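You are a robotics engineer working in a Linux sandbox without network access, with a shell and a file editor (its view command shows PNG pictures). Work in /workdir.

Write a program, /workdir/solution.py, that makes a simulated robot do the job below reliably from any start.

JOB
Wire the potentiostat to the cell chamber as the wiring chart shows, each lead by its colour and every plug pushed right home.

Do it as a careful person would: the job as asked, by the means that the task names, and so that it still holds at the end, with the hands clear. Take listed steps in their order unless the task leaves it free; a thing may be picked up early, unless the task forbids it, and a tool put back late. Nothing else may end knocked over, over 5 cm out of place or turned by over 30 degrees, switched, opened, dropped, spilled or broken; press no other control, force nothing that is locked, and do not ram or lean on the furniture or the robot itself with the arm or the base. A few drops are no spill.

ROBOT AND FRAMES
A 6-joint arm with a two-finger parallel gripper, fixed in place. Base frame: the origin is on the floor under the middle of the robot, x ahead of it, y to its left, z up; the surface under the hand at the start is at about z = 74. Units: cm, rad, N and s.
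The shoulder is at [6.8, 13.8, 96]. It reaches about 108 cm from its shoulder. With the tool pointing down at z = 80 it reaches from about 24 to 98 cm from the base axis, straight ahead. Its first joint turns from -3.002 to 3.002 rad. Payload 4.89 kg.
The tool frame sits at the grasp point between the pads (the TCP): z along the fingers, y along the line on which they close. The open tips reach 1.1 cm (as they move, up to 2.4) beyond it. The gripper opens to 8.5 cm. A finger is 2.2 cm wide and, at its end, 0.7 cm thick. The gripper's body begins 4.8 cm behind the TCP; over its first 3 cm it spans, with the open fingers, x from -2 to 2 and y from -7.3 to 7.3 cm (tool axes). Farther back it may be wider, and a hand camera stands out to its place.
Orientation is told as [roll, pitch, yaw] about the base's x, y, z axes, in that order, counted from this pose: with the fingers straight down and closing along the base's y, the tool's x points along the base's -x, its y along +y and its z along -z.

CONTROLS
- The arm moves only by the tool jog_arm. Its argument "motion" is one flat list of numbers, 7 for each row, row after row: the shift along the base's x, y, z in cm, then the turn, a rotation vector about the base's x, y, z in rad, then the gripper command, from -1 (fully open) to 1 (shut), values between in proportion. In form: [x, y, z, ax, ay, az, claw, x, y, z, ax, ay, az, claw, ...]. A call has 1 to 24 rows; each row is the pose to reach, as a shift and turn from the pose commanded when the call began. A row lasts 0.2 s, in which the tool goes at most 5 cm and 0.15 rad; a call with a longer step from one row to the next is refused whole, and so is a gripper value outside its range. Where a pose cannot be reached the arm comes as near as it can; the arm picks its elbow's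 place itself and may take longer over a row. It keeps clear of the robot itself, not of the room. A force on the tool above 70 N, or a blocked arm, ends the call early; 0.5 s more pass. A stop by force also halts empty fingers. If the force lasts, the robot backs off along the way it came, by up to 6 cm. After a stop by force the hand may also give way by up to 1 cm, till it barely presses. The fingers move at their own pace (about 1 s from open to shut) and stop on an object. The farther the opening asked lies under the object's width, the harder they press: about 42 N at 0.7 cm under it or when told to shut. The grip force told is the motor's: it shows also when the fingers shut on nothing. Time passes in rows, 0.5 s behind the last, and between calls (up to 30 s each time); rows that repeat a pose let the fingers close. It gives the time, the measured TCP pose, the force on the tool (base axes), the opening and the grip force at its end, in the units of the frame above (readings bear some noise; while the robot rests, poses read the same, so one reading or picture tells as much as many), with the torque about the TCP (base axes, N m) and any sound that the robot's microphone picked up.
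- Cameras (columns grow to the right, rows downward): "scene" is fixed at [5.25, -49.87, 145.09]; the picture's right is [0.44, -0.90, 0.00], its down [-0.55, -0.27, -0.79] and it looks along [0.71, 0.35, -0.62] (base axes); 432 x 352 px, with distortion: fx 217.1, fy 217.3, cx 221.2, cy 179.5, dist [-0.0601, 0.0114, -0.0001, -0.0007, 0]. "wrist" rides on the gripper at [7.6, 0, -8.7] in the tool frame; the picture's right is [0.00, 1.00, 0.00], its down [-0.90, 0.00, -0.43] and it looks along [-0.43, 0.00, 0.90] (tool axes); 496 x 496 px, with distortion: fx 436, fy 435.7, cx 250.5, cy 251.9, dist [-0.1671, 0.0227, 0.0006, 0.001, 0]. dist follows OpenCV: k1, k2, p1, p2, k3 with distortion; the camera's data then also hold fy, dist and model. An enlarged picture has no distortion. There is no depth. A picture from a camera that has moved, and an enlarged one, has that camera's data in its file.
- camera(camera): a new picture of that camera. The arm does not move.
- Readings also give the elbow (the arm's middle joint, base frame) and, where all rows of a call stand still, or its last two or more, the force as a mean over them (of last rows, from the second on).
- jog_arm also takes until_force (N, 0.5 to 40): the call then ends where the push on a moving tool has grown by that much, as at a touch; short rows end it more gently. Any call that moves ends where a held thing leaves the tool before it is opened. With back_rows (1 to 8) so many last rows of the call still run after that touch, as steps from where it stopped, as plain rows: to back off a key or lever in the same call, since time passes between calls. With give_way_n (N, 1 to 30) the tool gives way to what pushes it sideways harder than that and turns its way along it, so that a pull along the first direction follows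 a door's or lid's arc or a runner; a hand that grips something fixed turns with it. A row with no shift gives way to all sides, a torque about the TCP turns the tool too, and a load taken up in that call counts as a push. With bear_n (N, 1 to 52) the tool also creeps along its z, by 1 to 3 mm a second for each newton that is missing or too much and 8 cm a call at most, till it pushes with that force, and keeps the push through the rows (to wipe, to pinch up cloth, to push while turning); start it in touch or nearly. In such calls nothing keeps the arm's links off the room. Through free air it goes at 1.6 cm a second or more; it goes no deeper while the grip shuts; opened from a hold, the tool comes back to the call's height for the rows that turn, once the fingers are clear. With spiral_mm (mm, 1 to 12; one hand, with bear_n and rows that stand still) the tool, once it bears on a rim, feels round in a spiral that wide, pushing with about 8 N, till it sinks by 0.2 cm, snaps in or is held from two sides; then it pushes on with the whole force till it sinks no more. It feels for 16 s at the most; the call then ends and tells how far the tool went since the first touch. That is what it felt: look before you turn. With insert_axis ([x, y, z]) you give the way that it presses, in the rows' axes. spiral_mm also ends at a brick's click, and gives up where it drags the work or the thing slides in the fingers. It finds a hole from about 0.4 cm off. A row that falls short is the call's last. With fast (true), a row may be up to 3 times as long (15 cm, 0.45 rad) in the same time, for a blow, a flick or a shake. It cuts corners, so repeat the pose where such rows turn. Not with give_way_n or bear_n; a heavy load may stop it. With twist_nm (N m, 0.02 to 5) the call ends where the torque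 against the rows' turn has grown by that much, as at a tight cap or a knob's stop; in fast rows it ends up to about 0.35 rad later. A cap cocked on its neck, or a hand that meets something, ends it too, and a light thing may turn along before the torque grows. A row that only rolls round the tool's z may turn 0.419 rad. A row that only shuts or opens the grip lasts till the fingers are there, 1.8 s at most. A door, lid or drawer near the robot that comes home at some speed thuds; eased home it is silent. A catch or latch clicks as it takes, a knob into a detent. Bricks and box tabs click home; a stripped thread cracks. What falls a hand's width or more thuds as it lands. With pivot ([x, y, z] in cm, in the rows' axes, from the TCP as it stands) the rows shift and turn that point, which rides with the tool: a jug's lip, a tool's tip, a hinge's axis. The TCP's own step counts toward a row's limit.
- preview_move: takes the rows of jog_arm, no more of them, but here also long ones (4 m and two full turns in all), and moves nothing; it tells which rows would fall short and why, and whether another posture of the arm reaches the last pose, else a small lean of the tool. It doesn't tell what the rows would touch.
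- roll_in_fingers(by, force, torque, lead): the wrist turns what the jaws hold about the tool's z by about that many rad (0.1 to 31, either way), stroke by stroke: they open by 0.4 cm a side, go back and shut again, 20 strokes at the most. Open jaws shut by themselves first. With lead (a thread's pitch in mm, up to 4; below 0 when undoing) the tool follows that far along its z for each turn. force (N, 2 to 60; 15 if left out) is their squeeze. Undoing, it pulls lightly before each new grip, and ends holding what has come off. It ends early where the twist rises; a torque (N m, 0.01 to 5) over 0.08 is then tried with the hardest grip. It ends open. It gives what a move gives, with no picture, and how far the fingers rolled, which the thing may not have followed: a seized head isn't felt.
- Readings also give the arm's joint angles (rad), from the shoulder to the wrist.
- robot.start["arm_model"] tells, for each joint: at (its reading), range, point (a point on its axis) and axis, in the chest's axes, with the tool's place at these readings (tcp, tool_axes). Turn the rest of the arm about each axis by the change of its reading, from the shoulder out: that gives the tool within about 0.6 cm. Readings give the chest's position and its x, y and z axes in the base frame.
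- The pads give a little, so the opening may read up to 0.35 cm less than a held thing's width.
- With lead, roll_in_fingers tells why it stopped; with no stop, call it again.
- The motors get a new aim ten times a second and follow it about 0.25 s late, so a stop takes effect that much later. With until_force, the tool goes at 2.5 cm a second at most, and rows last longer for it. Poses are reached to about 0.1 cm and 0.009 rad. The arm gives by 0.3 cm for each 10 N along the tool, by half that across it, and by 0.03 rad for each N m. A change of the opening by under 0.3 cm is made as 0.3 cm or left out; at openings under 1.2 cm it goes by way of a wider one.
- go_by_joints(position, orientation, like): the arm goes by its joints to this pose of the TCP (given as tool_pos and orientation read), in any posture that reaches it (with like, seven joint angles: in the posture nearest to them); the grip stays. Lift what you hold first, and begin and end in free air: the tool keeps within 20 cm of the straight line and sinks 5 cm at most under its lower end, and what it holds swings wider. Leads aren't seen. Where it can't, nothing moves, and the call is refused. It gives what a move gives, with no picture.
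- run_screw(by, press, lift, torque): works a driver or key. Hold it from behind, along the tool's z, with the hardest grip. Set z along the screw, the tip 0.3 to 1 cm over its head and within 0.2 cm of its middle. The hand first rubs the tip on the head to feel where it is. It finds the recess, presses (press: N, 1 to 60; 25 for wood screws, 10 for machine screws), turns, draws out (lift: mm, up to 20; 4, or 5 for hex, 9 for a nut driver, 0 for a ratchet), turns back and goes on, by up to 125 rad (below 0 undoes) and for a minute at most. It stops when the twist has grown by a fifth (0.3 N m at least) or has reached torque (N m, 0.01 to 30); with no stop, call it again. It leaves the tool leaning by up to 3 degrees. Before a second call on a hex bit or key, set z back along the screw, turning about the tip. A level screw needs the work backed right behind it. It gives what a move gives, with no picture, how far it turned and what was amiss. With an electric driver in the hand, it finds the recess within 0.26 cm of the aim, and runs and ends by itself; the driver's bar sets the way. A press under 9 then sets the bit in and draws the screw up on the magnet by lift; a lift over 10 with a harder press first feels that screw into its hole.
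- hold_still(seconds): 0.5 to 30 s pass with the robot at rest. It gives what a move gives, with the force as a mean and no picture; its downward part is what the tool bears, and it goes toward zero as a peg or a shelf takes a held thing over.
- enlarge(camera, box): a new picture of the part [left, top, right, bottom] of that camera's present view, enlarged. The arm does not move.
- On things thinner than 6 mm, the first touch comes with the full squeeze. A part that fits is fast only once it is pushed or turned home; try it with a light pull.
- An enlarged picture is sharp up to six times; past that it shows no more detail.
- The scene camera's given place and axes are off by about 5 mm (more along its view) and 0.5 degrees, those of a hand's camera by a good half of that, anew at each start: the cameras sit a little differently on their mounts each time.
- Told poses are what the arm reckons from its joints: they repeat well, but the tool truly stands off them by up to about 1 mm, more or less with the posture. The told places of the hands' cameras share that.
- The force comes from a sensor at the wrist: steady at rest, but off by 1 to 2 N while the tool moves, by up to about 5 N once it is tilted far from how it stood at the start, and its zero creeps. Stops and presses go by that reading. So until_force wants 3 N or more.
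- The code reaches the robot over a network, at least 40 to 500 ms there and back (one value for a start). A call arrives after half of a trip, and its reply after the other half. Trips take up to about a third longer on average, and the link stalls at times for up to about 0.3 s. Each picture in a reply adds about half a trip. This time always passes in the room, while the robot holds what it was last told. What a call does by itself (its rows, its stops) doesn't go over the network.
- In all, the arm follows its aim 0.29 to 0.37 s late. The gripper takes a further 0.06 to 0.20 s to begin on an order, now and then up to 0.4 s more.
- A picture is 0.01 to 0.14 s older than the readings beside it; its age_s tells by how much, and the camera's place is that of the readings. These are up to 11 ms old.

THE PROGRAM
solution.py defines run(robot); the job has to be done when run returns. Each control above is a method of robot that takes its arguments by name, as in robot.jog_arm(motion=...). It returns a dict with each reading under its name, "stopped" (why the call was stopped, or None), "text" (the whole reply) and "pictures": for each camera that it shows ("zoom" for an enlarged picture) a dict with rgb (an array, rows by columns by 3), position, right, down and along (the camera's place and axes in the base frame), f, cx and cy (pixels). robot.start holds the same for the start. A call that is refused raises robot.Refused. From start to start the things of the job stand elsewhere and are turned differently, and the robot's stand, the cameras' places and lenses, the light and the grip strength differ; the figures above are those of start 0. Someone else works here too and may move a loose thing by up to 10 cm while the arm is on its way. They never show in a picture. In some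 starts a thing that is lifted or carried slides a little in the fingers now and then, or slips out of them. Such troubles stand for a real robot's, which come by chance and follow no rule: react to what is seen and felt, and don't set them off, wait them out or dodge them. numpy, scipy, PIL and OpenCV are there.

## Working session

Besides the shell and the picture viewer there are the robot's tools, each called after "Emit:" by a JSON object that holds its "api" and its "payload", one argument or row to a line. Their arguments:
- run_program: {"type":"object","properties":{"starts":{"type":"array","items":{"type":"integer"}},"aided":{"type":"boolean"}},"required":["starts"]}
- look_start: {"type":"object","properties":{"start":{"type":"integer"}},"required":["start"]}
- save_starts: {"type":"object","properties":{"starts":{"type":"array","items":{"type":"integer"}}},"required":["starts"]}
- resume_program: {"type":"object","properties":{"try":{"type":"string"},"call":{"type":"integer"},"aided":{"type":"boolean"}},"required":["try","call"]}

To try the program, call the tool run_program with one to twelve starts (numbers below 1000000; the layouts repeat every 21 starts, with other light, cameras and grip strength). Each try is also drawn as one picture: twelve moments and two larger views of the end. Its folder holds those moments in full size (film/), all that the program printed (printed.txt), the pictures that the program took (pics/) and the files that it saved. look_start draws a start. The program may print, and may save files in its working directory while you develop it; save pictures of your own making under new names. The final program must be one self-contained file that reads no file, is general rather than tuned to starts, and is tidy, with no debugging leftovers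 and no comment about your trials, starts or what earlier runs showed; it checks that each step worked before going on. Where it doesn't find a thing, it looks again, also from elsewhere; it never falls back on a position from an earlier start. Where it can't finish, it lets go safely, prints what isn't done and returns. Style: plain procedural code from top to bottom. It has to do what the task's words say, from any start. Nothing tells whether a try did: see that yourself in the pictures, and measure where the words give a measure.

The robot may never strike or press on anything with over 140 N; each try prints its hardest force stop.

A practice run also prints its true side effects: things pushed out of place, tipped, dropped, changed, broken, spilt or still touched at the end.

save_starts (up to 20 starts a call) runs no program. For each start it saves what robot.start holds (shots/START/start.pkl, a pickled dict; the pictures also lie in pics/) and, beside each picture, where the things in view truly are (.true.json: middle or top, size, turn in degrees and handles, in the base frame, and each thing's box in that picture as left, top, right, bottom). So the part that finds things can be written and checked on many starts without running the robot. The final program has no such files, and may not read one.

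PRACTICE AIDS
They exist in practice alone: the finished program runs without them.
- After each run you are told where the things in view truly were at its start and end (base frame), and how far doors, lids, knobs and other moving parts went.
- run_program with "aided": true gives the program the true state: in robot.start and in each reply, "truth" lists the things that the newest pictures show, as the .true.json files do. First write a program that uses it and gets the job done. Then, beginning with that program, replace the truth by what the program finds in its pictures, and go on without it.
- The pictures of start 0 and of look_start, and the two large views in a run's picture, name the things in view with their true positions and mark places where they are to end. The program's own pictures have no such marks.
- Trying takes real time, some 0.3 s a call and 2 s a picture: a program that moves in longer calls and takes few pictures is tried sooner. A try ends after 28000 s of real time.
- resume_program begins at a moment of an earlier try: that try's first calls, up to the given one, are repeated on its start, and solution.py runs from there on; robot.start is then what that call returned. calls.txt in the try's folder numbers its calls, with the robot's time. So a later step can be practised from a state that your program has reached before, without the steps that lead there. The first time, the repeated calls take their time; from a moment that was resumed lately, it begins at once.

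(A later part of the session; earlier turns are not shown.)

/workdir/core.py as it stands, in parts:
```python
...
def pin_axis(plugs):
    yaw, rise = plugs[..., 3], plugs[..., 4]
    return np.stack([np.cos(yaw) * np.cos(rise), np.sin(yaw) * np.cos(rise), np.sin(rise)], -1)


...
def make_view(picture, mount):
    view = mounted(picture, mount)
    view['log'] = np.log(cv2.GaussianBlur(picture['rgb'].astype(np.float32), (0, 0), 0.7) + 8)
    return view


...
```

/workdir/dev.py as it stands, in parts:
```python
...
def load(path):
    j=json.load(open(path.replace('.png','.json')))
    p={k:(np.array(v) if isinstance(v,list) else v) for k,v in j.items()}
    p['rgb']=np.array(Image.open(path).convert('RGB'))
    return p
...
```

Emit:
{"api": "run_program", "payload": {
  "starts": [0,3,6,14],
  "aided": true
}}

```text
start 0: the program ran to its end; ended at 571 s after 269 calls; force stops 0; side effects: none; picture: runs/010_start0/film.png
truly, at the start (base frame, cm): yellow lead middle [58.1, 58.0, 74.2]; yellow plug middle [43.6, 52.7, 74.6], turned -62.0 degrees; yellow plug middle [45.7, 48.9, 74.6], turned -62.0 degrees; blue lead middle [67.9, 44.0, 74.2]; blue plug middle [52.6, 44.1, 74.6], turned -82.0 degrees; blue plug middle [53.2, 39.7, 74.6], turned -82.0 degrees; red lead middle [66.1, 26.7, 74.2]; red plug middle [51.8, 24.0, 74.6], turned -85.0 degrees; red plug middle [52.2, 19.6, 74.6], turned -85.0 degrees; white lead middle [66.7, -26.7, 74.3]; white plug middle [55.2, -16.5, 74.6], turned -124.0 degrees; white plug middle [52.9, -20.2, 74.6], turned -122.0 degrees; green lead middle [69.9, -23.4, 74.4]; green plug middle [56.7, -31.4, 74.6], turned -50.0 degrees; green plug middle [59.7, -34.7, 74.6], turned -48.0 degrees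; potentiostat middle [73.4, 16.9, 77.6], turned -85.0 degrees
truly, at the end (base frame, cm): yellow lead middle [55.1, -0.6, 76.2]; yellow plug middle [61.9, -13.7, 77.0], turned 83.0 degrees; yellow plug middle [67.2, 9.1, 77.0], turned -85.0 degrees; blue lead middle [56.8, 9.2, 75.0]; blue plug middle [62.7, -6.5, 77.0], turned 83.0 degrees; blue plug middle [66.4, 19.9, 77.0], turned -85.0 degrees; red lead middle [62.3, 10.5, 74.7]; red plug middle [63.6, 0.6, 77.0], turned 83.0 degrees; red plug middle [67.1, 12.7, 77.0], turned 95.0 degrees; white lead middle [58.0, -1.2, 75.1]; white plug middle [45.3, -13.6, 74.6], turned 101.0 degrees; white plug middle [66.2, 16.3, 77.0], turned 95.0 degrees; green lead middle [58.6, 4.5, 77.0]; green plug middle [62.3, -10.1, 77.0], turned 84.0 degrees; green plug middle [66.1, 23.5, 77.0], turned 95.0 degrees
[('blue', 'chamber'), ('blue', 'potentiostat'), ('green', 'chamber'), ('green', 'potentiostat'), ('red', 'chamber'), ('red', 'potentiostat'), ('yellow', 'chamber'), ('yellow', 'potentiostat')]

start 3: the program ran to its end; ended at 613 s after 286 calls; force stops 0; side effects: none; picture: runs/010_start3/film.png
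truly, at the start (base frame, cm): yellow lead middle [69.8, 50.0, 74.3]; yellow plug middle [55.2, 56.2, 74.6], turned -105.0 degrees; yellow plug middle [55.1, 51.6, 74.6], turned -103.0 degrees; blue lead middle [68.6, 45.6, 74.3]; blue plug middle [53.4, 46.9, 74.6], turned -90.0 degrees; blue plug middle [53.5, 42.5, 74.6], turned -88.0 degrees; red lead middle [65.1, 21.9, 74.2]; red plug middle [53.5, 32.0, 74.6], turned -123.0 degrees; red plug middle [51.1, 28.3, 74.6], turned -123.0 degrees; white lead middle [63.8, -18.1, 74.2]; white plug middle [52.1, -8.2, 74.6], turned -122.0 degrees; white plug middle [49.7, -11.9, 74.6], turned -122.0 degrees; green lead middle [67.5, -35.7, 74.2]; green plug middle [55.0, -26.8, 74.6], turned -117.0 degrees; green plug middle [52.9, -30.7, 74.6], turned -117.0 degrees
truly, at the end (base frame, cm): yellow lead middle [62.6, 5.0, 75.8]; yellow plug middle [69.0, -9.5, 77.0], turned 92.0 degrees; yellow plug middle [70.2, 13.8, 76.2], turned 78.0 degrees; blue lead middle [62.6, 9.2, 75.4]; blue plug middle [68.7, -2.3, 77.0], turned 92.0 degrees; blue plug middle [72.3, 24.2, 77.0], turned 96.0 degrees; red lead middle [66.2, 8.7, 75.0]; red plug middle [68.4, 4.9, 77.0], turned 92.0 degrees; red plug middle [73.0, 17.0, 77.0], turned -85.0 degrees; white lead middle [61.4, 7.7, 75.4]; white plug middle [72.7, 20.6, 77.0], turned 96.0 degrees; white plug middle [68.4, 1.3, 77.0], turned 92.0 degrees; green lead middle [65.9, 10.7, 75.6]; green plug middle [68.9, -5.9, 77.0], turned -88.0 degrees; green plug middle [71.8, 27.8, 77.0], turned 96.0 degrees
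[('blue', 'chamber'), ('blue', 'potentiostat'), ('green', 'chamber'), ('green', 'potentiostat'), ('red', 'chamber'), ('red', 'potentiostat'), ('white', 'chamber'), ('white', 'potentiostat'), ('yellow', 'chamber')]

start 6: the program ran to its end; ended at 604 s after 240 calls; force stops 0; side effects: none; picture: runs/010_start6/film.png
truly, at the start (base frame, cm): yellow lead middle [68.2, 58.6, 74.2]; yellow plug middle [53.2, 55.0, 74.6], turned -68.0 degrees; yellow plug middle [54.8, 50.9, 74.6], turned -68.0 degrees; blue lead middle [60.7, 42.0, 74.2]; blue plug middle [47.3, 49.4, 74.6], turned -111.0 degrees; blue plug middle [45.7, 45.3, 74.6], turned -111.0 degrees; red lead middle [49.4, 21.6, 74.2]; red plug middle [39.0, 32.9, 74.6], turned -129.0 degrees; red plug middle [36.2, 29.5, 74.6], turned -129.0 degrees; white lead middle [67.7, -23.0, 74.2]; white plug middle [53.7, -16.9, 74.6], turned -107.0 degrees; white plug middle [52.5, -20.8, 74.6], turned -100.0 degrees; green lead middle [51.5, -25.9, 74.2]; green plug middle [36.2, -24.7, 74.6], turned -86.0 degrees; green plug middle [36.5, -29.1, 74.6], turned -86.0 degrees; cell chamber middle [63.6, -1.9, 77.9], turned -94.0 degrees
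truly, at the end (base frame, cm): yellow lead middle [50.8, 15.9, 76.0]; yellow plug middle [57.0, -3.0, 77.7], turned -128.0 degrees; yellow plug middle [43.5, 23.6, 74.6], turned -67.0 degrees; blue lead middle [51.1, 7.4, 75.8]; red lead middle [52.4, 6.8, 75.8]; green lead middle [43.9, 3.1, 76.0]
[('blue', 'chamber'), ('blue', 'potentiostat'), ('green', 'chamber'), ('green', 'potentiostat'), ('red', 'chamber')]

start 14: the program ran to its end; ended at 657 s after 297 calls; force stops 0; side effects: none; picture: runs/010_start14/film.png
truly, at the start (base frame, cm): yellow lead middle [59.7, 57.9, 74.2]; yellow plug middle [44.5, 55.8, 74.6], turned -74.0 degrees; yellow plug middle [45.7, 51.6, 74.6], turned -74.0 degrees; blue lead middle [57.2, 48.7, 74.2]; blue plug middle [42.5, 44.5, 74.6], turned -66.0 degrees; blue plug middle [44.3, 40.5, 74.6], turned -66.0 degrees; red lead middle [50.9, 14.8, 74.2]; red plug middle [39.9, 25.6, 74.6], turned -126.0 degrees; red plug middle [37.3, 22.0, 74.6], turned -126.0 degrees; white lead middle [60.9, -20.7, 74.2]; white plug middle [46.1, -16.4, 74.6], turned -98.0 degrees; white plug middle [45.5, -20.7, 74.6], turned -98.0 degrees; green lead middle [70.0, -32.7, 74.2]; green plug middle [55.1, -36.4, 74.6], turned -68.0 degrees; green plug middle [56.7, -40.4, 74.6], turned -68.0 degrees; cell chamber middle [65.9, -6.1, 77.9], turned -91.0 degrees
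truly, at the end (base frame, cm): yellow lead middle [51.0, -0.2, 77.2]; yellow plug middle [59.5, -13.3, 77.0], turned 89.0 degrees; yellow plug middle [61.1, 9.6, 77.0], turned -84.0 degrees; blue lead middle [49.4, 8.7, 75.1]; blue plug middle [59.5, -6.1, 77.0], turned 89.0 degrees; blue plug middle [59.3, 20.3, 76.9], turned -84.0 degrees; red lead middle [53.6, 3.3, 75.2]; red plug middle [59.7, 1.1, 77.0], turned 89.0 degrees; red plug middle [60.1, 13.1, 77.0], turned -84.0 degrees; white lead middle [52.1, 6.2, 75.3]; white plug middle [59.2, -2.5, 77.0], turned 83.0 degrees; white plug middle [60.3, 16.8, 77.0], turned 96.0 degrees; green lead middle [52.3, 6.1, 76.3]; green plug middle [58.9, -9.7, 77.0], turned -88.0 degrees; green plug middle [59.5, 23.9, 77.0], turned 96.0 degrees
[('blue', 'chamber'), ('green', 'potentiostat'), ('red', 'chamber'), ('white', 'potentiostat'), ('yellow', 'chamber'), ('yellow', 'potentiostat')]
```

```bash
cd /workdir; sed -n 1,135p runs/010_start0/log.txt | cut -c1-210
```

```text
> find_boxes []
  > overview [32, -0.150]
    #1 t3 9  [31.96, -19.97, 111.98] [0.0, -0.15, -0.002] F[0.5, -0.5, 0.3] w8.52
    #2 camera wrist 
    #3 t5 6  [32.01, 3.98, 112.02] [0.0, -0.15, -0.002] F[0.4, -0.6, 0.1] w8.52
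    #4 camera wrist 
    #5 t8 6  [31.99, 27.99, 112.01] [0.002, -0.15, -0.002] F[0.4, -0.5, -0.2] w8.52
    #6 camera wrist 
    #7 t10 6  [32.0, 52.01, 111.97] [-0.004, -0.15, 0.005] F[-0.1, -0.2, 0.4] w8.52
    #8 camera wrist 
  < overview  = [view#2, view#4, view#6, view#8]
  < find_panel [[view#2, view#4, view#6, view#8], potentiostat, [38, -35], [88, 60]] = [[67.412, 16.195, 0.077], [0.694, 0.728, 0.842, 0.745, 0.703]]
  < find_panel [[view#2, view#4, view#6, view#8], chamber, [38, -35], [88, 60]] = [[63.126, -6.689, -0.132], [0.865, 0.879, 0.865, 0.89, 0.885]]
  < find_bench_edge [[view#2, view#4, view#6, view#8], 63.126] = 35.626
< find_boxes  = True
> measure_boxes []
  #9 t18 12  [62.62, 13.05, 92.73] [0.004, -0.299, 0.578] F[0.3, 0.1, 0.4] w8.52
  #10 enlarge wrist [66, 23, 435, 392]
  < find_panel [[view#10], potentiostat, [53.412, 2.195], [81.412, 30.195]] = [[67.235, 16.375, 0.08], [0.678, 0.76, 0.85, 0.652, 0.79]]
  < find_socket [view#10, [66.662, 23.552, 77.0], 0.080, 0.420] = [[66.671, 23.44, 77.03], 0.324]
  < find_socket [view#10, [66.949, 19.964, 77.0], 0.080, 0.420] = [[66.958, 19.852, 77.03], 0.361]
  < find_socket [view#10, [67.235, 16.375, 77.0], 0.080, 0.420] = [[67.245, 16.248, 77.06], 0.570]
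  < find_socket [view#10, [67.522, 12.787, 77.0], 0.080, 0.420] = [[67.532, 12.66, 77.045], 0.421]
  < find_socket [view#10, [67.809, 9.198, 77.0], 0.080, 0.420] = [[67.819, 9.071, 77.045], 0.558]
  #11 t20 8  [62.16, 18.62, 92.7] [-0.003, -0.3, -0.422] F[-0.3, -0.2, 0.4] w8.52
  #12 enlarge wrist [66, 24, 435, 393]
  < find_panel [[view#12], potentiostat, [53.235, 2.375], [81.235, 30.375]] = [[67.283, 16.536, 0.08], [0.716, 0.71, 0.867, 0.673, 0.777]]
  < find_socket [view#12, [66.709, 23.713, 77.0], 0.080, 0.420] = [[66.717, 23.616, 77.015], 0.460]
  < find_socket [view#12, [66.996, 20.124, 77.0], 0.080, 0.420] = [[67.004, 20.02, 77.015], 0.434]
  < find_socket [view#12, [67.283, 16.536, 77.0], 0.080, 0.420] = [[67.292, 16.424, 77.023], 0.580]
  < find_socket [view#12, [67.569, 12.947, 77.0], 0.080, 0.420] = [[67.578, 12.835, 77.008], 0.334]
  < find_socket [view#12, [67.856, 9.359, 77.0], 0.080, 0.420] = [[67.865, 9.247, 77.008], 0.438]
  #13 t22 5  [57.66, 15.5, 90.51] [-0.002, -0.602, 0.085] F[-0.3, 0.1, 0.3] w8.52
  #14 enlarge wrist [65, 21, 434, 389]
  < find_panel [[view#14], potentiostat, [53.283, 2.536], [81.283, 30.536]] = [[67.083, 16.136, 0.08], [0.702, 0.756, 0.877, 0.68, 0.805]]
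  < find_socket [view#14, [66.509, 23.313, 77.0], 0.080, 0.420] = [[66.499, 23.448, 77.128], 0.576]
  < find_socket [view#14, [66.796, 19.724, 77.0], 0.080, 0.420] = [[66.784, 19.874, 77.12], 0.619]
  < find_socket [view#14, [67.083, 16.136, 77.0], 0.080, 0.420] = [[67.068, 16.315, 77.128], 0.729]
  < find_socket [view#14, [67.369, 12.547, 77.0], 0.080, 0.420] = [[67.353, 12.757, 77.112], 0.574]
  < find_socket [view#14, [67.656, 8.959, 77.0], 0.080, 0.420] = [[67.637, 9.198, 77.098], 0.676]
  #15 t25 6  [57.72, -8.78, 92.64] [0.003, -0.3, 0.365] F[0.0, 0.3, -0.3] w8.52
  #16 enlarge wrist [66, 25, 435, 394]
  < find_panel [[view#16], chamber, [49.126, -20.689], [77.126, 7.311]] = [[63.2, -6.8, -0.132], [0.922, 0.914, 0.922, 0.92, 0.919]]
  < find_socket [view#16, [64.148, 0.337, 77.0], -0.132, 0.420] = [[64.167, 0.479, 77.06], 0.269]
  < find_socket [view#16, [63.674, -3.231, 77.0], -0.132, 0.420] = [[63.695, -3.075, 77.023], 0.327]
  < find_socket [view#16, [63.2, -6.8, 77.0], -0.132, 0.420] = [[63.22, -6.651, 77.008], 0.321]
  < find_socket [view#16, [62.726, -10.369, 77.0], -0.132, 0.420] = [[62.747, -10.213, 76.992], 0.366]
  < find_socket [view#16, [62.252, -13.937, 77.0], -0.132, 0.420] = [[62.271, -13.796, 76.97], 0.397]
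  #17 t28 8  [58.54, -3.23, 92.79] [0.002, -0.3, -0.628] F[-0.3, -0.9, 0.6] w8.52
  #18 enlarge wrist [65, 23, 433, 391]
  < find_panel [[view#18], chamber, [49.2, -20.8], [77.2, 7.2]] = [[63.237, -6.356, -0.132], [0.921, 0.935, 0.924, 0.915, 0.932]]
  < find_socket [view#18, [64.185, 0.782, 77.0], -0.132, 0.420] = [[64.175, 0.707, 77.09], 0.412]
  < find_socket [view#18, [63.711, -2.787, 77.0], -0.132, 0.420] = [[63.701, -2.861, 77.06], 0.362]
  < find_socket [view#18, [63.237, -6.356, 77.0], -0.132, 0.420] = [[63.226, -6.437, 77.015], 0.326]
  < find_socket [view#18, [62.763, -9.924, 77.0], -0.132, 0.420] = [[62.752, -10.006, 77.008], 0.269]
  < find_socket [view#18, [62.289, -13.493, 77.0], -0.132, 0.420] = [[62.276, -13.59, 76.962], 0.249]
  #19 t30 5  [53.37, -5.35, 90.31] [0.002, -0.599, -0.14] F[-0.6, -0.4, 0.3] w8.52
  #20 enlarge wrist [66, 24, 436, 394]
  < find_panel [[view#20], chamber, [49.237, -20.356], [77.237, 7.644]] = [[63.311, -6.667, -0.157], [0.961, 0.951, 0.951, 0.935, 0.966]]
  < find_socket [view#20, [64.437, 0.444, 77.0], -0.157, 0.420] = [[64.47, 0.652, 76.783], 0.589]
  < find_socket [view#20, [63.874, -3.111, 77.0], -0.157, 0.420] = [[63.895, -2.978, 76.835], 0.574]
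  < find_socket [view#20, [63.311, -6.667, 77.0], -0.157, 0.420] = [[63.327, -6.563, 76.887], 0.548]
  < find_socket [view#20, [62.747, -10.223, 77.0], -0.157, 0.420] = [[62.763, -10.126, 76.947], 0.572]
  < find_socket [view#20, [62.184, -13.778, 77.0], -0.157, 0.420] = [[62.203, -13.66, 76.992], 0.578]
  < adjust [[[view#10, potentiostat, 0, [368.305, 296.16]], [view#10, potentiostat, 1, [312.214, 271.028]], [view#10, potentiostat, 2, [250.922, 243.918]], [view = [[0.024, 0.069, 0.165, 0.002, 0.001, 0.002], {
< measure_boxes  = True
> wire_lead [red]
  > find_plugs [red, 2]
    #21 t33 8  [44.15, 24.09, 106.6] [-0.004, 0.101, 0.007] F[0.4, -0.6, 0.2] w8.52
    #22 camera wrist 
    < plugs_near [view#22, red, [52.332, 24.023, 74.6], 28] = [plan, [[1.000, [51.443, 19.528, 74.6, -3.093, 0.0]], [1.000, [51.241, 23.81, 74.6, -3.033, 0.0]]]]
    #23 enlarge wrist [139, 189, 276, 326]
    < plugs_near [view#23, red, [52.941, 19.601, 74.6], 6] = [plan, [[1.000, [51.55, 19.538, 74.6, -3.093, 0.0]], [1.000, [51.35, 23.888, 74.6, -3.033, 0.0]]]]
  < find_plugs  = [[[51.55, 19.538, 74.6, -3.093, 0.0], plan], [[51.35, 23.888, 74.6, -3.033, 0.0], plan]]
  < room_for_hand [[53.548, 19.635, 76.6, 0.0, 0.0, 3.158]] = 10.472
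  < clutter [plan, [51.55, 19.538, 74.6, -3.093, 0.0]] = 0.024
  < room_for_hand [[53.338, 24.105, 76.6, 0.0, 0.0, 3.246]] = 11.300
  < clutter [plan, [51.35, 23.888, 74.6, -3.033, 0.0]] = 0.039
  < best_plug [[[[51.55, 19.538, 74.6, -3.093, 0.0], plan], [[51.35, 23.888, 74.6, -3.033, 0.0], plan]]] = [51.35, 23.888, 74.6, -3.033, 0.0]
  > take_plug [red, [51.35, 23.888, 74.6, -3.033, 0.0]]
    #24 t38 20  [52.34, 19.95, 90.69] [0.002, 0.018, 2.702] F[0.1, -0.3, 0.6] w2.56
    #25 t40 4  [53.65, 19.32, 87.85] [0.002, 0.002, -3.101] F[0.0, -0.5, 0.5] w2.56
    #26 enlarge wrist [62, 115, 263, 316]
    #27 t41 2  [53.36, 24.1, 86.49] [0.005, 0.0, -3.037] F[0.2, -0.6, 0.0] w2.56
    #28 enlarge wrist [142, 114, 358, 331]
    < plugs_near [view#28, red, [52.841, 24.051, 74.6], 6] = [plan, [[1.000, [51.25, 19.488, 74.6, -3.093, 0.0]], [1.000, [51.2, 23.888, 74.6, -3.063, 0.0]]]]
    < fit_plug [[view#26, view#28], [51.2, 23.888, 74.6, -3.063, 0.0], 0.003] = [[51.077, 23.841, 74.638, -3.058, 0.01], 0.853]
    < room_for_hand [[53.07, 24.008, 76.618, 0.0, 0.0, 3.225]] = 11.690
    < clutter [plan, [51.077, 23.841, 74.638, -3.058, 0.01]] = 0.001
    #29 t42 1  [53.04, 24.02, 85.01] [-0.005, -0.001, -3.054] F[0.4, -0.4, 0.7] w2.56
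    #30 t47 17 {'until_force': '8'} [53.11, 24.04, 76.6] [0.004, 0.002, -3.063] F[-0.1, -0.4, 0.9] w2.56
    #31 t48 1  [53.11, 24.04, 76.6] [0.004, 0.002, -3.063] F[0.1, -0.5, 0.8] w1.23
  < take_plug  = [2.042, 0.0, -1.962, 0.0, 0.01]
  > carry [red, chamber]
    #32 t50 2 {'until_force': '12'} [53.08, 24.01, 78.61] [0.004, 0.0, -3.063] F[0.1, -0.4, -0.1] w1.23
    #33 t54 6 {'until_force': '12'} [53.35, 21.1, 86.48] [0.004, 0.002, -3.063] F[-0.2, 0.1, 0.0] w1.23
    #34 t61 20 {'until_force': '12'} [54.58, 5.0, 88.39] [0.0, 0.002, 0.426] F[0.4, 0.7, -0.3] w1.23
    #35 t63 5 {'until_force': '12'} [54.83, 1.91, 88.67] [-0.002, -0.005, -0.132] F[0.9, 0.0, -0.5] w1.23
    #36 t65 5 {'until_force': '12'} [54.76, 1.91, 88.73] [-0.002, -0.693, -0.136] F[-1.0, -0.3, 0.1] w1.23
  < carry  = True
  > check_box [chamber]
    #37 camera wrist 
    < follow_box [view#37, array(1330,), [63.394, -6.585, -0.135]] = [[63.307, -6.548, -0.135], 0.725]
  < check_box  = True
  > insert [red, chamber, [2.042, 0.0, -1.962, 0.0, 0.01]]
    #38 t67 5  [57.23, 1.54, 83.86] [0.003, -0.003, -0.137] F[0.1, -0.1, 0.2] w1.23
    #39 t70 11 {'until_force': '6'} [58.73, 1.37, 79.0] [0.0, -0.005, -0.137] F[-0.1, -0.5, 0.9] w1.23
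    > sight_pin [red, chamber, [2.042, 0.0, -1.962, 0.0, 0.01]]
      #40 enlarge wrist [124, 240, 380, 496]
      < fit_plug [[view#40], [60.763, 1.09, 77.048, -0.137, 0.015], 0.003] = [[60.704, 1.09, 76.972, -0.142, 0.03], 0.858]
      < find_socket [view#40, [64.273, 0.587, 77.0], -0.135, 0.500] = [[64.27, 0.56, 77.04], 0.908]
    < sight_pin  = [[1.983, -0.007, -2.038, -0.005, 0.025], [64.32, 0.553, 77.0]]
    #41 t72 3  [60.13, 1.1, 78.93] [0.002, 0.009, -0.129] F[0.0, 0.0, 0.0] w1.23
    #42 t73 1  [60.22, 1.16, 79.06] [-0.005, 0.004, -0.138] F[0.0, -0.2, 0.5] w1.23
    #43 t77 24 {'until_force': '9'} [61.9, 0.92, 79.02] [-0.005, 0.004, -0.138] F[0.6, -0.4, -0.9] w1.23 STOP stopped in row 19: the force on the tool changed by as much as was asked; the commanded pose now lie
    < push [[0.991, -0.134, 0.0], 2.700, 9] = False
    #44 t80 12 {'until_force': '16'} [62.36, 0.86, 79.03] [-0.005, 0.014, -0.136] F[-1.0, -0.1, 0.1] w1.23 STOP stopped in row 12: the force on the tool changed by as much as was asked; the commanded pose now l
    < push [[0.991, -0.134, 0.0], 1.114, 16] = True
  < insert  = True
  > let_go []
    #45 t82 1  [62.35, 0.85, 79.03] [0.0, 0.005, -0.136] F[-0.1, -0.3, 0.2] w2.31
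    #46 t83 2  [62.35, 0.85, 86.54] [0.0, 0.005, -0.136] F[0.2, -0.2, -0.1] w2.31
  < let_go  = None
  > find_plugs [red, 1]
    #47 t86 9  [43.24, 23.95, 106.59] [-0.009, 0.094, -0.002] F[0.3, -0.9, 0.1] w8.52
    #48 camera wrist 
    < plugs_near [view#48, red, [51.35, 23.888, 74.6], 28] = [plan, [[1.000, [52.667, 19.015, 74.6, 2.99, 0.0]], [0.596, [66.907, 25.023, 74.6, 1.01, 0.0]], [0.576, [67.652, 17.246, 74.6, 1.2, 0.0]], [0.574, [6
    #49 enlarge wrist [136, 208, 271, 342]
    < plugs_near [view#49, red, [54.15, 18.788, 74.6], 6] = [plan, [[1.000, [52.667, 19.115, 74.6, 2.99, 0.0]]]]
  < find_plugs  = [[[52.667, 19.115, 74.6, 2.99, 0.0], plan]]
  < room_for_hand [[54.644, 18.813, 76.6, 0.0, 0.0, 2.99]] = 9.341
  < clutter [plan, [52.667, 19.115, 74.6, 2.99, 0.0]] = 0.000
  < best_plug [[[[52.667, 19.115, 74.6, 2.99, 0.0], plan]]] = [52.667, 19.115, 74.6, 2.99, 0.0]
  > take_plug [red, [52.667, 19.115, 74.6, 2.99, 0.0]]
    #50 t91 20  [52.95, 14.76, 89.24] [0.007, 0.016, 2.717] F[0.7, 0.4, 0.5] w2.56
```

View /workdir/runs/010_start14/film.png

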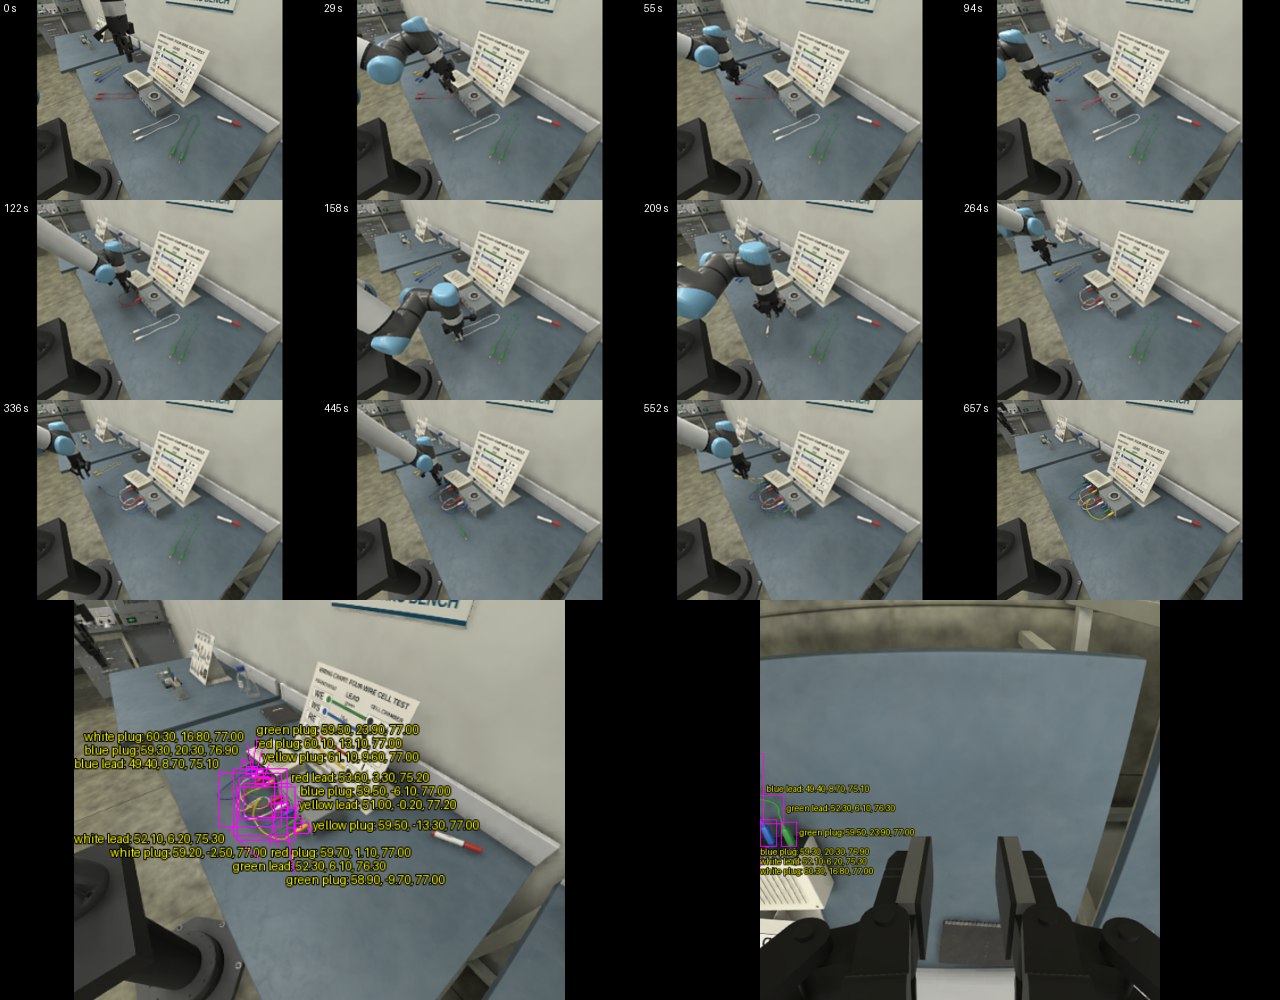

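```bash
cd /workdir && cat > ins.py <<'E'
import sys,re
for d in sys.argv[1:]:
    print('==',d); on=False
    for l in open(d+'/log.txt'):
        t=l.strip()
        if t.startswith('> insert'): on=True; k=0
        if on and (t.startswith(('> insert','< sight_pin','< insert')) or 'until_force' in t and "'6'" not in t or 'spiral' in t or 'STOP' in t):
            t=re.sub(r"STOP stopped in row (\d+): the force on the tool changed.*?(HEARD|$)",r"S\1 \2",t).replace("'until_force': ",'')
            print('  ' if not t.startswith('> ins') else '',t[:190])
        if t.startswith('< insert'): on=False
        if re.match(r'< (carry|check_box|take_plug)  = (False|None)',t) or t.startswith(('PRINT','Traceback')): print(t)
E
python3 ins.py runs/010_start14 runs/010_start6
```

```text
== runs/010_start14
 > insert [red, chamber, [2.054, 0.0, -2.003, 0.0, 0.005]]
   < sight_pin  = [[2.146, 0.06, -2.119, -0.0, 0.02], [60.47, 1.184, 77.0]]
   #41 t80 24 {'9'} [57.89, 1.16, 79.08] [-0.004, 0.007, -0.014] F[0.3, 0.7, -0.8] w1.23 S20 
   #42 t83 11 {'16'} [58.42, 1.14, 79.09] [-0.004, 0.012, -0.012] F[-0.4, 0.8, 0.0] w1.23 S11 HEARD snap
   < insert  = True
 > insert [red, potentiostat, [2.009, 0.0, -1.986, 0.0, 0.005]]
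   < sight_pin  = [[2.054, 0.06, -2.033, 0.0, 0.04], [61.281, 13.383, 77.0]]
   #65 t128 24 {'9'} [57.62, 12.97, 79.07] [0.002, 0.026, 0.1] F[0.2, 0.7, -0.6] w1.23 S9 
   #67 t133 3 {'bear_n': '10', 'spiral_mm': '5', 'insert_axis': '[0.995, 0.096, 0.000]'} [58.71, 13.1, 79.19] [-0.007, 0.045, 0.091] F[-1.4, -0.6, -1.3] w1.23 STOP stopped in row 3: it sank and
   #68 t135 13 {'16'} [58.72, 13.11, 79.21] [-0.007, 0.052, 0.091] F[-1.4, -0.2, -1.4] w1.23 S7 
   #69 t138 16 {'24'} [58.74, 13.11, 79.16] [-0.007, 0.052, 0.091] F[-1.1, 0.4, -2.1] w1.23 S10 
   < insert  = False
 > insert [white, potentiostat, [2.002, 0.0, -1.984, 0.0, 0.015]]
   < sight_pin  = [[2.031, 0.075, -1.902, 0.0, 0.03], [60.975, 16.977, 77.0]]
   #94 t195 24 {'9'} [58.36, 16.64, 79.02] [0.005, 0.005, 0.098] F[-0.5, 0.4, 1.9] w1.23 S18 
   #95 t198 13 {'16'} [58.85, 16.68, 79.01] [-0.001, 0.005, 0.098] F[-0.7, 0.0, 2.3] w1.23 S13 HEARD snap
   < insert  = True
 > insert [white, chamber, [1.999, 0.0, -1.92, 0.0, 0.02]]
   < sight_pin  = [[2.059, 0.075, -1.881, 0.0, 0.02], [60.458, -2.416, 77.0]]
   #118 t241 24 {'9'} [56.54, -2.47, 78.78] [-0.004, 0.017, -0.016] F[-0.2, 0.6, -0.4] w1.23 S8 
   #120 t247 3 {'bear_n': '10', 'spiral_mm': '5', 'insert_axis': '[1.000, -0.015, 0.000]'} [57.87, -2.44, 79.05] [0.007, 0.028, -0.019] F[-1.8, 0.4, -0.6] w1.23 STOP stopped in row 3: it sank a
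   #121 t249 12 {'16'} [57.87, -2.43, 79.05] [0.007, 0.03, -0.019] F[-1.2, 0.9, -1.6] w1.23 S8 
   #122 t252 15 {'24'} [57.92, -2.43, 79.04] [0.01, 0.033, -0.019] F[-1.6, 0.3, -1.9] w1.23 S10 
   < insert  = False
 > insert [blue, chamber, [1.985, 0.0, -1.908, 0.0, 0.01]]
   < sight_pin  = [[2.077, 0.075, -2.005, 0.0, 0.025], [60.361, -6.017, 77.0]]
   #147 t315 24 {'9'} [56.66, -5.99, 79.0] [0.002, 0.008, -0.016] F[0.1, -0.4, 0.7] w1.23 S9 
   #149 t319 3 {'bear_n': '10', 'spiral_mm': '5', 'insert_axis': '[1.000, -0.017, 0.000]'} [57.85, -6.05, 79.09] [0.002, 0.026, -0.014] F[-2.1, 0.1, -0.2] w1.23 STOP stopped in row 3: it sank a
   #150 t321 11 {'16'} [57.88, -6.04, 79.11] [0.002, 0.035, -0.016] F[-0.6, 0.1, -0.6] w1.23 S8 
   #151 t324 14 {'24'} [58.22, -6.05, 79.04] [0.0, 0.031, -0.016] F[8.8, 0.8, -2.7] w1.23 S10 HEARD snap
   < insert  = True
 > insert [blue, potentiostat, [2.017, 0.0, -1.931, 0.0, 0.02]]
   < sight_pin  = [[2.049, 0.075, -2.075, 0.0, 0.03], [60.546, 20.524, 77.0]]
   #174 t370 24 {'9'} [56.89, 20.09, 79.08] [0.003, 0.014, 0.1] F[0.3, -0.1, -0.5] w1.23 S9 
   #176 t374 3 {'bear_n': '10', 'spiral_mm': '5', 'insert_axis': '[0.995, 0.098, 0.000]'} [57.97, 20.28, 79.23] [-0.003, 0.04, 0.091] F[-1.5, -0.1, -1.2] w1.23 STOP stopped in row 3: it sank an
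   #177 t377 13 {'16'} [57.98, 20.28, 79.25] [-0.004, 0.047, 0.091] F[-1.1, -0.1, -0.5] w1.23 S8 
   #178 t380 16 {'24'} [58.0, 20.28, 79.21] [-0.005, 0.049, 0.091] F[-0.9, 0.5, -1.4] w1.23 S10 
   < insert  = False
 > insert [green, potentiostat, [2.038, 0.0, -1.999, 0.0, 0.01]]
   < sight_pin  = [[2.129, 0.075, -2.108, 0.0, 0.03], [60.188, 24.114, 77.0]]
   #204 t452 24 {'9'} [57.54, 23.76, 79.16] [0.002, 0.013, 0.105] F[0.9, 0.7, -0.8] w1.23 S18 
   #205 t455 13 {'16'} [57.91, 23.79, 79.19] [0.002, 0.014, 0.105] F[7.2, 1.2, -1.7] w1.23 S9 
   #206 t458 12 {'24'} [58.11, 23.83, 79.17] [0.002, 0.016, 0.105] F[-1.4, 0.6, 2.2] w1.23 S12 HEARD snap
   < insert  = True
 > insert [green, chamber, [2.014, 0.0, -1.988, 0.0, 0.015]]
   < sight_pin  = [[2.166, 0.076, -2.206, 0.0, 0.055], [60.344, -9.6, 77.0]]
   #229 t500 24 {'9'} [56.64, -9.59, 79.23] [-0.001, 0.04, -0.021] F[0.3, 0.1, 0.8] w1.23 S10 
   #231 t504 3 {'bear_n': '10', 'spiral_mm': '5', 'insert_axis': '[1.000, -0.017, 0.000]'} [57.61, -9.61, 79.34] [0.002, 0.052, -0.023] F[-0.6, 0.6, -0.2] w1.23 STOP stopped in row 3: it sank a
   #232 t506 13 {'16'} [57.62, -9.61, 79.35] [0.002, 0.058, -0.025] F[-0.6, 0.9, 0.2] w1.23 S7 
   #233 t508 16 {'24'} [57.65, -9.62, 79.31] [0.005, 0.066, -0.025] F[-0.5, 0.0, -1.5] w1.23 S10 
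   < insert  = False
 > insert [yellow, chamber, [1.995, 0.0, -2.047, 0.0, 0.015]]
   < sight_pin  = [[2.1, 0.075, -2.086, 0.0, 0.03], [60.281, -13.21, 77.0]]
   #259 t583 24 {'9'} [57.74, -13.21, 79.12] [-0.005, 0.012, -0.021] F[0.5, -1.0, -0.7] w1.23 S20 
   #260 t587 12 {'16'} [58.19, -13.23, 79.11] [-0.002, 0.014, -0.02] F[-0.7, 0.4, 0.0] w1.23 S12 HEARD snap
   < insert  = True
 > insert [yellow, potentiostat, [2.039, 0.0, -1.959, 0.0, 0.01]]
   < sight_pin  = [[2.01, 0.045, -2.012, 0.0, 0.04], [61.585, 9.786, 77.0]]
   #283 t633 24 {'9'} [57.97, 9.38, 79.08] [-0.002, 0.019, 0.098] F[1.0, 0.2, -0.3] w1.23 S9 
   #285 t638 3 {'bear_n': '10', 'spiral_mm': '5', 'insert_axis': '[0.995, 0.098, 0.000]'} [59.15, 9.5, 79.15] [-0.003, 0.032, 0.096] F[-0.8, -0.4, -1.0] w1.23 STOP stopped in row 3: it sank and
   #286 t640 12 {'16'} [59.18, 9.51, 79.18] [-0.003, 0.042, 0.096] F[0.0, -0.2, -0.2] w1.23 S8 
   #287 t644 15 {'24'} [59.88, 9.52, 79.09] [-0.005, 0.045, 0.094] F[2.4, -0.6, -1.5] w1.23 S15 HEARD snap
   < insert  = True
PRINT [('blue', 'chamber'), ('green', 'potentiostat'), ('red', 'chamber'), ('white', 'potentiostat'), ('yellow', 'chamber'), ('yellow', 'potentiostat')]
== runs/010_start6
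 > insert [red, chamber, [1.951, 0.0, -2.01, 0.0, 0.005]]
   < sight_pin  = [[1.967, 0.031, -2.032, 0.0, 0.03], [58.655, 5.65, 77.0]]
   #41 t89 24 {'9'} [54.98, 5.87, 79.04] [0.0, 0.014, -0.058] F[-1.1, 0.6, -0.4] w1.23 S9 
   #43 t94 3 {'bear_n': '10', 'spiral_mm': '5', 'insert_axis': '[0.998, -0.062, 0.000]'} [56.2, 5.79, 79.2] [-0.002, 0.032, -0.067] F[-2.2, 0.8, -1.1] w1.23 STOP stopped in row 3: it sank and b
   #44 t97 12 {'16'} [56.23, 5.79, 79.22] [-0.004, 0.04, -0.066] F[-2.1, 1.0, -1.1] w1.23 S7 
   #45 t101 15 {'24'} [57.04, 5.79, 79.03] [-0.002, 0.04, -0.064] F[4.4, 3.0, -1.9] w1.23 S15 HEARD snap
   < insert  = True
 > insert [red, potentiostat, [2.012, 0.0, -1.918, 0.0, 0.015]]
   < sight_pin  = [[1.938, 0.053, -1.927, 0.005, 0.035], [59.843, 18.054, 77.0]]
   #68 t152 24 {'9'} [56.38, 17.2, 78.97] [0.004, 0.026, 0.222] F[-0.7, 0.1, 0.4] w1.23 S9 
   #70 t158 3 {'bear_n': '10', 'spiral_mm': '5', 'insert_axis': '[0.975, 0.223, 0.000]'} [57.38, 17.47, 79.08] [0.005, 0.042, 0.222] F[-1.5, 0.1, 0.3] w1.23 STOP stopped in row 3: it sank and b
   #71 t160 13 {'16'} [57.4, 17.48, 79.08] [0.006, 0.047, 0.221] F[-3.1, 0.1, -0.7] w1.23 S7 
   #72 t163 16 {'24'} [57.61, 17.49, 79.01] [0.005, 0.051, 0.22] F[1.1, -0.9, -1.7] w1.23 S10 
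   < insert  = False
 > insert [white, potentiostat, [2.02, 0.0, -1.99, 0.0, 0.02]]
   < sight_pin  = [[1.87, 0.029, -1.92, 0.0, 0.04], [59.061, 21.547, 77.0]]
   #98 t231 24 {'9'} [55.54, 20.64, 78.91] [-0.003, 0.024, 0.227] F[-1.1, 0.6, 0.3] w1.23 S7 
   #100 t237 3 {'bear_n': '10', 'spiral_mm': '5', 'insert_axis': '[0.974, 0.225, 0.000]'} [56.64, 21.01, 79.14] [-0.004, 0.04, 0.22] F[-2.6, 0.6, 0.1] w1.23 STOP stopped in row 3: it sank and b
   #101 t239 13 {'16'} [56.65, 21.02, 79.15] [-0.005, 0.047, 0.22] F[-2.2, 0.4, -0.3] w1.23 S7 
   #102 t242 16 {'24'} [56.85, 21.04, 79.06] [-0.002, 0.052, 0.219] F[1.0, 1.8, -1.6] w1.23 S10 
   < insert  = False
 > insert [blue, chamber, [1.967, 0.0, -1.943, 0.0, 0.005]]
   < sight_pin  = [[1.969, 0.047, -2.019, 0.0, 0.02], [58.294, -1.445, 77.0]]
   #126 t308 24 {'9'} [54.95, -1.22, 79.05] [0.002, 0.002, -0.08] F[-1.2, 0.8, 0.5] w1.23 S10 
   #128 t312 3 {'bear_n': '10', 'spiral_mm': '5', 'insert_axis': '[0.997, -0.077, 0.000]'} [55.91, -1.3, 79.15] [0.001, 0.026, -0.075] F[-2.3, 1.1, -1.2] w1.23 STOP stopped in row 3: it sank an
   #129 t315 11 {'16'} [55.95, -1.3, 79.15] [0.001, 0.026, -0.075] F[-2.2, 1.6, -0.5] w1.23 S8 
   #130 t319 14 {'24'} [56.38, -1.33, 79.1] [0.0, 0.038, -0.077] F[-2.3, 0.7, -1.6] w1.23 S14 HEARD snap
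   < insert  = True
 > insert [blue, potentiostat, [1.983, 0.0, -1.959, 0.0, 0.025]]
   < sight_pin  = [[1.922, 0.015, -1.963, 0.0, 0.01], [58.267, 25.074, 77.0]]
   #153 t371 24 {'9'} [55.03, 24.28, 79.0] [0.005, 0.002, 0.227] F[-1.1, 0.0, 0.9] w1.23 S10 
   #155 t375 3 {'bear_n': '10', 'spiral_mm': '5', 'insert_axis': '[0.974, 0.225, 0.000]'} [55.93, 24.56, 79.06] [-0.009, 0.024, 0.216] F[-1.2, 0.3, -0.3] w1.23 STOP stopped in row 3: it sank an
   #156 t378 12 {'16'} [55.96, 24.56, 79.08] [-0.009, 0.033, 0.217] F[-1.6, -0.4, -0.9] w1.23 S8 
   #157 t382 15 {'24'} [56.44, 24.68, 79.05] [-0.005, 0.035, 0.218] F[-2.3, -0.4, -0.5] w1.23 S15 HEARD snap
   < insert  = True
 > insert [green, potentiostat, [1.984, 0.0, -1.95, 0.0, 0.01]]
   < sight_pin  = [[1.912, 0.032, -2.044, 0.0, 0.025], [57.488, 28.603, 77.0]]
   #182 t454 24 {'9'} [55.11, 28.02, 79.1] [0.003, 0.007, 0.232] F[0.0, 0.3, -0.7] w1.23 S18 
   #183 t457 12 {'16'} [55.49, 28.1, 79.08] [0.002, 0.005, 0.23] F[5.8, 1.1, 0.6] w1.23 S9 HEARD snap
   < insert  = True
 > insert [green, chamber, [2.044, 0.0, -1.966, 0.0, 0.01]]
   < sight_pin  = [[2.002, 0.002, -2.069, 0.0, 0.02], [58.021, -5.064, 77.0]]
   #206 t507 24 {'9'} [54.36, -4.76, 79.06] [0.004, 0.004, -0.077] F[-0.9, 0.2, 1.3] w1.23 S9 
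   #208 t512 3 {'bear_n': '10', 'spiral_mm': '5', 'insert_axis': '[0.997, -0.079, 0.000]'} [55.6, -4.88, 79.22] [-0.002, 0.026, -0.077] F[-2.1, 1.1, 0.1] w1.23 STOP stopped in row 3: it sank an
   #209 t515 11 {'16'} [55.62, -4.88, 79.23] [-0.002, 0.035, -0.078] F[-1.5, 0.3, -0.2] w1.23 S8 
   #210 t519 14 {'24'} [56.11, -4.95, 79.14] [0.0, 0.038, -0.08] F[-1.8, 0.4, -0.8] w1.23 S14 HEARD snap
   < insert  = True
< check_box  = False
PRINT [('blue', 'chamber'), ('blue', 'potentiostat'), ('green', 'chamber'), ('green', 'potentiostat'), ('red', 'chamber')]
```

```bash
cd /workdir && cat > tr.py <<'E'
import pickle, numpy as np, glob, importlib
from dev import load
import core
def records(d):
    out=[]
    with open(d+'/trace.pkl','rb') as f:
        while True:
            try: out.append(pickle.load(f))
            except Exception: break
    return out
def truths(recs): return {r[1]:r[2] for r in recs if r[0]=='pic'}
def calls(recs,name): return [r for r in recs if r[0]=='call' and r[1]==name]
def picfile(d,n):
    fs=sorted(glob.glob(f'{d}/pics/{n+1:03d}_*.png')); return fs[0] if fs else None
def revive(d,v):
    p=load(picfile(d,v['n'])); w=dict(v); w['rgb']=p['rgb']; w['log']=core.make_view(p,np.zeros(6))['log']; return w
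def true_plug(truth,colour,near):
    c=[t for t in truth or [] if t['name']==colour+' plug']
    if not c: return None
    t=min(c,key=lambda t:np.linalg.norm(np.array(t['centre'])-near[:3]))
    return t if np.linalg.norm(np.array(t['centre'])-near[:3])<4 else None
E
ls runs/010_start14/pics | grep png | sed -n 18,30p; python3 - <<'E'
from tr import *
for d in ('runs/010_start14','runs/010_start6','runs/010_start0','runs/010_start3'):
    R=records(d); T=truths(R)
    for r in calls(R,'sight_pin'):
        colour=r[4][1]; f=[c for c in calls(R,'fit_plug') if c[3]==r[3]][-1]; p=f[5][0]
        t=true_plug(T[r[3]],colour,p)
        cen=p[:3]-0.8*core.pin_axis(p)
        print(d[-7:],r[3],colour,r[4][2][:3],'prior z,rise',f[4][1][[2,4]].round(3),'fit',cen.round(2),p[3:].round(3),round(f[5][1],2),t and (t['centre'],t['yaw'],t['tilt'],t['foot_top_z']))
E
```

```text
048_zoom.png
058_wrist.png
059_zoom.png
062_zoom.png
064_zoom.png
075_wrist.png
079_zoom.png
083_zoom.png
092_wrist.png
093_zoom.png
097_zoom.png
099_zoom.png
110_wrist.png
start14 38 red cha prior z,rise [7.7022e+01 7.0000e-03] fit [56.18  1.3  76.89] [-0.014  0.022] 0.84 ([56.2, 1.2, 77.0], 89.0, 90, [76.3, 77.6])
start14 62 red pot prior z,rise [7.6894e+01 5.0000e-03] fit [56.94 13.03 76.81] [0.091 0.04 ] 0.88 ([57.0, 13.0, 76.8], -85.0, 90, [76.2, 77.5])
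start14 91 white pot prior z,rise [7.698e+01 1.700e-02] fit [56.53 16.6  77.04] [0.098 0.032] 0.69 ([56.6, 16.5, 76.9], 96.0, 90, [76.3, 77.6])
start14 115 white cha prior z,rise [7.6968e+01 2.4000e-02] fit [56.05 -2.29 76.99] [-0.016  0.024] 0.69 ([56.2, -2.3, 76.9], 98.0, 90, [76.3, 77.5])
start14 144 blue cha prior z,rise [7.6882e+01 1.0000e-02] fit [56.11 -5.94 76.77] [-0.014  0.025] 0.78 ([56.2, -6.0, 76.8], 89.0, 90, [76.2, 77.4])
start14 171 blue pot prior z,rise [7.6925e+01 2.3000e-02] fit [56.27 20.08 76.75] [0.1   0.033] 0.74 ([56.3, 20.0, 76.8], -84.0, 90, [76.1, 77.4])
start14 201 green pot prior z,rise [7.6965e+01 1.2000e-02] fit [55.91 23.74 76.83] [0.096 0.032] 0.74 ([56.0, 23.7, 76.8], 95.0, 90, [76.2, 77.5])
start14 226 green cha prior z,rise [7.6916e+01 1.7000e-02] fit [56.04 -9.51 76.65] [-0.019  0.057] 0.73 ([56.1, -9.6, 76.7], -91.0, 90, [75.9, 77.6])
start14 256 yellow cha prior z,rise [7.6983e+01 2.0000e-02] fit [ 56.06 -13.18  76.92] [-0.012  0.035] 0.88 ([56.1, -13.2, 77.0], 89.0, 90, [76.3, 77.6])
start14 280 yellow pot prior z,rise [7.687e+01 1.400e-02] fit [57.27  9.39 76.78] [0.098 0.044] 0.9 ([57.4, 9.3, 76.8], -84.0, 90, [76.1, 77.4])
_start6 38 red cha prior z,rise [7.6966e+01 3.0000e-03] fit [54.23  6.03 76.92] [-0.064  0.028] 0.86 ([54.2, 6.0, 76.9], 86.0, 90, [76.2, 77.5])
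_start6 65 red pot prior z,rise [7.6962e+01 1.5000e-02] fit [55.4  17.04 76.93] [0.235 0.035] 0.87 ([55.4, 17.0, 76.9], -77.0, 90, [76.3, 77.6])
_start6 95 white pot prior z,rise [7.6944e+01 2.7000e-02] fit [54.63 20.49 76.98] [0.226 0.047] 0.68 ([54.7, 20.5, 76.9], 103.0, 90, [76.3, 77.6])
_start6 123 blue cha prior z,rise [7.6951e+01 2.0000e-03] fit [53.8  -1.15 76.86] [-0.082  0.017] 0.77 ([53.8, -1.2, 76.8], 85.0, 90, [76.2, 77.4])
_start6 150 blue pot prior z,rise [7.6911e+01 2.0000e-02] fit [53.88 24.12 76.9 ] [0.222 0.005] 0.74 ([53.9, 24.1, 76.9], -77.0, 90, [76.2, 77.5])
_start6 179 green pot prior z,rise [7.6988e+01 1.4000e-02] fit [53.14 27.6  76.87] [0.224 0.029] 0.73 ([53.2, 27.6, 76.8], 103.0, 90, [76.2, 77.5])
_start6 203 green cha prior z,rise [7.6984e+01 1.0000e-02] fit [53.62 -4.74 76.87] [-0.084  0.02 ] 0.73 ([53.6, -4.7, 76.8], -95.0, 90, [76.2, 77.4])
_start0 40 red cha prior z,rise [7.7048e+01 1.5000e-02] fit [59.91  1.2  76.95] [-0.142  0.03 ] 0.86 ([59.9, 1.2, 76.9], 82.0, 90, [76.3, 77.6])
_start0 66 red pot prior z,rise [7.6915e+01 1.3000e-02] fit [63.26 12.39 76.89] [0.079 0.023] 0.84 ([63.4, 12.5, 76.8], 95.0, 90, [76.0, 77.7])
_start0 95 white pot prior z,rise [7.7019e+01 2.0000e-03] fit [63.06 15.94 76.92] [0.077 0.032] 0.69 ([63.2, 16.0, 76.8], 95.0, 90, [76.2, 77.5])
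_start0 124 blue cha prior z,rise [7.695e+01 3.000e-03] fit [59.   -6.03 76.8 ] [-0.141  0.018] 0.8 ([59.0, -6.0, 76.8], 82.0, 90, [76.2, 77.5])
_start0 149 blue pot prior z,rise [7.6943e+01 1.8000e-02] fit [62.91 19.59 76.9 ] [0.08  0.013] 0.74 ([62.9, 19.6, 77.0], -85.0, 90, [76.3, 77.6])
_start0 176 green pot prior z,rise [7.7006e+01 1.4000e-02] fit [62.51 23.14 76.77] [0.081 0.039] 0.72 ([62.5, 23.2, 76.8], 95.0, 90, [76.2, 77.5])
_start0 200 green cha prior z,rise [ 7.7078e+01 -1.4000e-02] fit [58.53 -9.65 77.02] [-0.119 -0.009] 0.71 ([58.6, -9.6, 77.0], 85.0, 88, [76.0, 78.0])
_start0 228 yellow cha prior z,rise [7.6971e+01 8.0000e-03] fit [ 58.27 -13.35  76.95] [-0.134  0.018] 0.87 ([58.3, -13.3, 77.0], 83.0, 90, [76.3, 77.6])
_start0 252 yellow pot prior z,rise [7.6954e+01 2.0000e-03] fit [63.7   8.72 76.89] [0.077 0.022] 0.87 ([63.8, 8.8, 76.8], -85.0, 90, [76.2, 77.5])
_start3 38 red cha prior z,rise [7.7021e+01 1.0000e-02] fit [64.78  4.79 76.95] [0.02  0.025] 0.84 ([64.7, 4.9, 77.0], 91.0, 90, [76.3, 77.6])
_start3 62 red pot prior z,rise [7.7024e+01 2.0000e-02] fit [67.97 17.49 76.94] [-0.002  0.03 ] 0.88 ([68.0, 17.6, 76.9], -90.0, 90, [76.3, 77.5])
_start3 86 white pot prior z,rise [7.7007e+01 8.0000e-03] fit [67.85 21.01 77.  ] [-0.002  0.028] 0.69 ([67.9, 21.1, 76.9], 90.0, 90, [76.3, 77.6])
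_start3 113 white cha prior z,rise [7.6994e+01 1.9000e-02] fit [64.79  1.25 76.99] [0.026 0.014] 0.7 ([64.9, 1.3, 76.9], 91.0, 90, [76.3, 77.6])
_start3 139 blue cha prior z,rise [7.7021e+01 1.2000e-02] fit [65.04 -2.44 76.95] [0.025 0.012] 0.78 ([65.1, -2.3, 76.9], 91.0, 90, [76.3, 77.6])
_start3 163 blue pot prior z,rise [7.697e+01 2.200e-02] fit [67.95 24.73 76.92] [-0.002  0.007] 0.73 ([68.0, 24.8, 76.9], 90.0, 90, [76.2, 77.5])
_start3 192 green pot prior z,rise [7.6929e+01 1.5000e-02] fit [67.97 28.3  76.88] [0.   0.02] 0.73 ([68.0, 28.4, 76.8], 90.0, 90, [76.2, 77.5])
_start3 218 green cha prior z,rise [7.701e+01 1.800e-02] fit [65.01 -6.04 76.78] [0.02  0.043] 0.73 ([65.0, -6.0, 76.8], -89.0, 91, [75.9, 77.7])
_start3 244 yellow cha prior z,rise [7.7033e+01 6.0000e-03] fit [65.09 -9.68 77.02] [0.028 0.016] 0.87 ([65.1, -9.6, 77.0], 92.0, 90, [76.3, 77.6])
_start3 271 yellow pot prior z,rise [7.6998e+01 2.4000e-02] fit [68.18 13.82 76.82] [0.003 0.194] 0.66 ([66.4, 13.9, 76.8], 89.0, 91, [75.9, 77.7])
```

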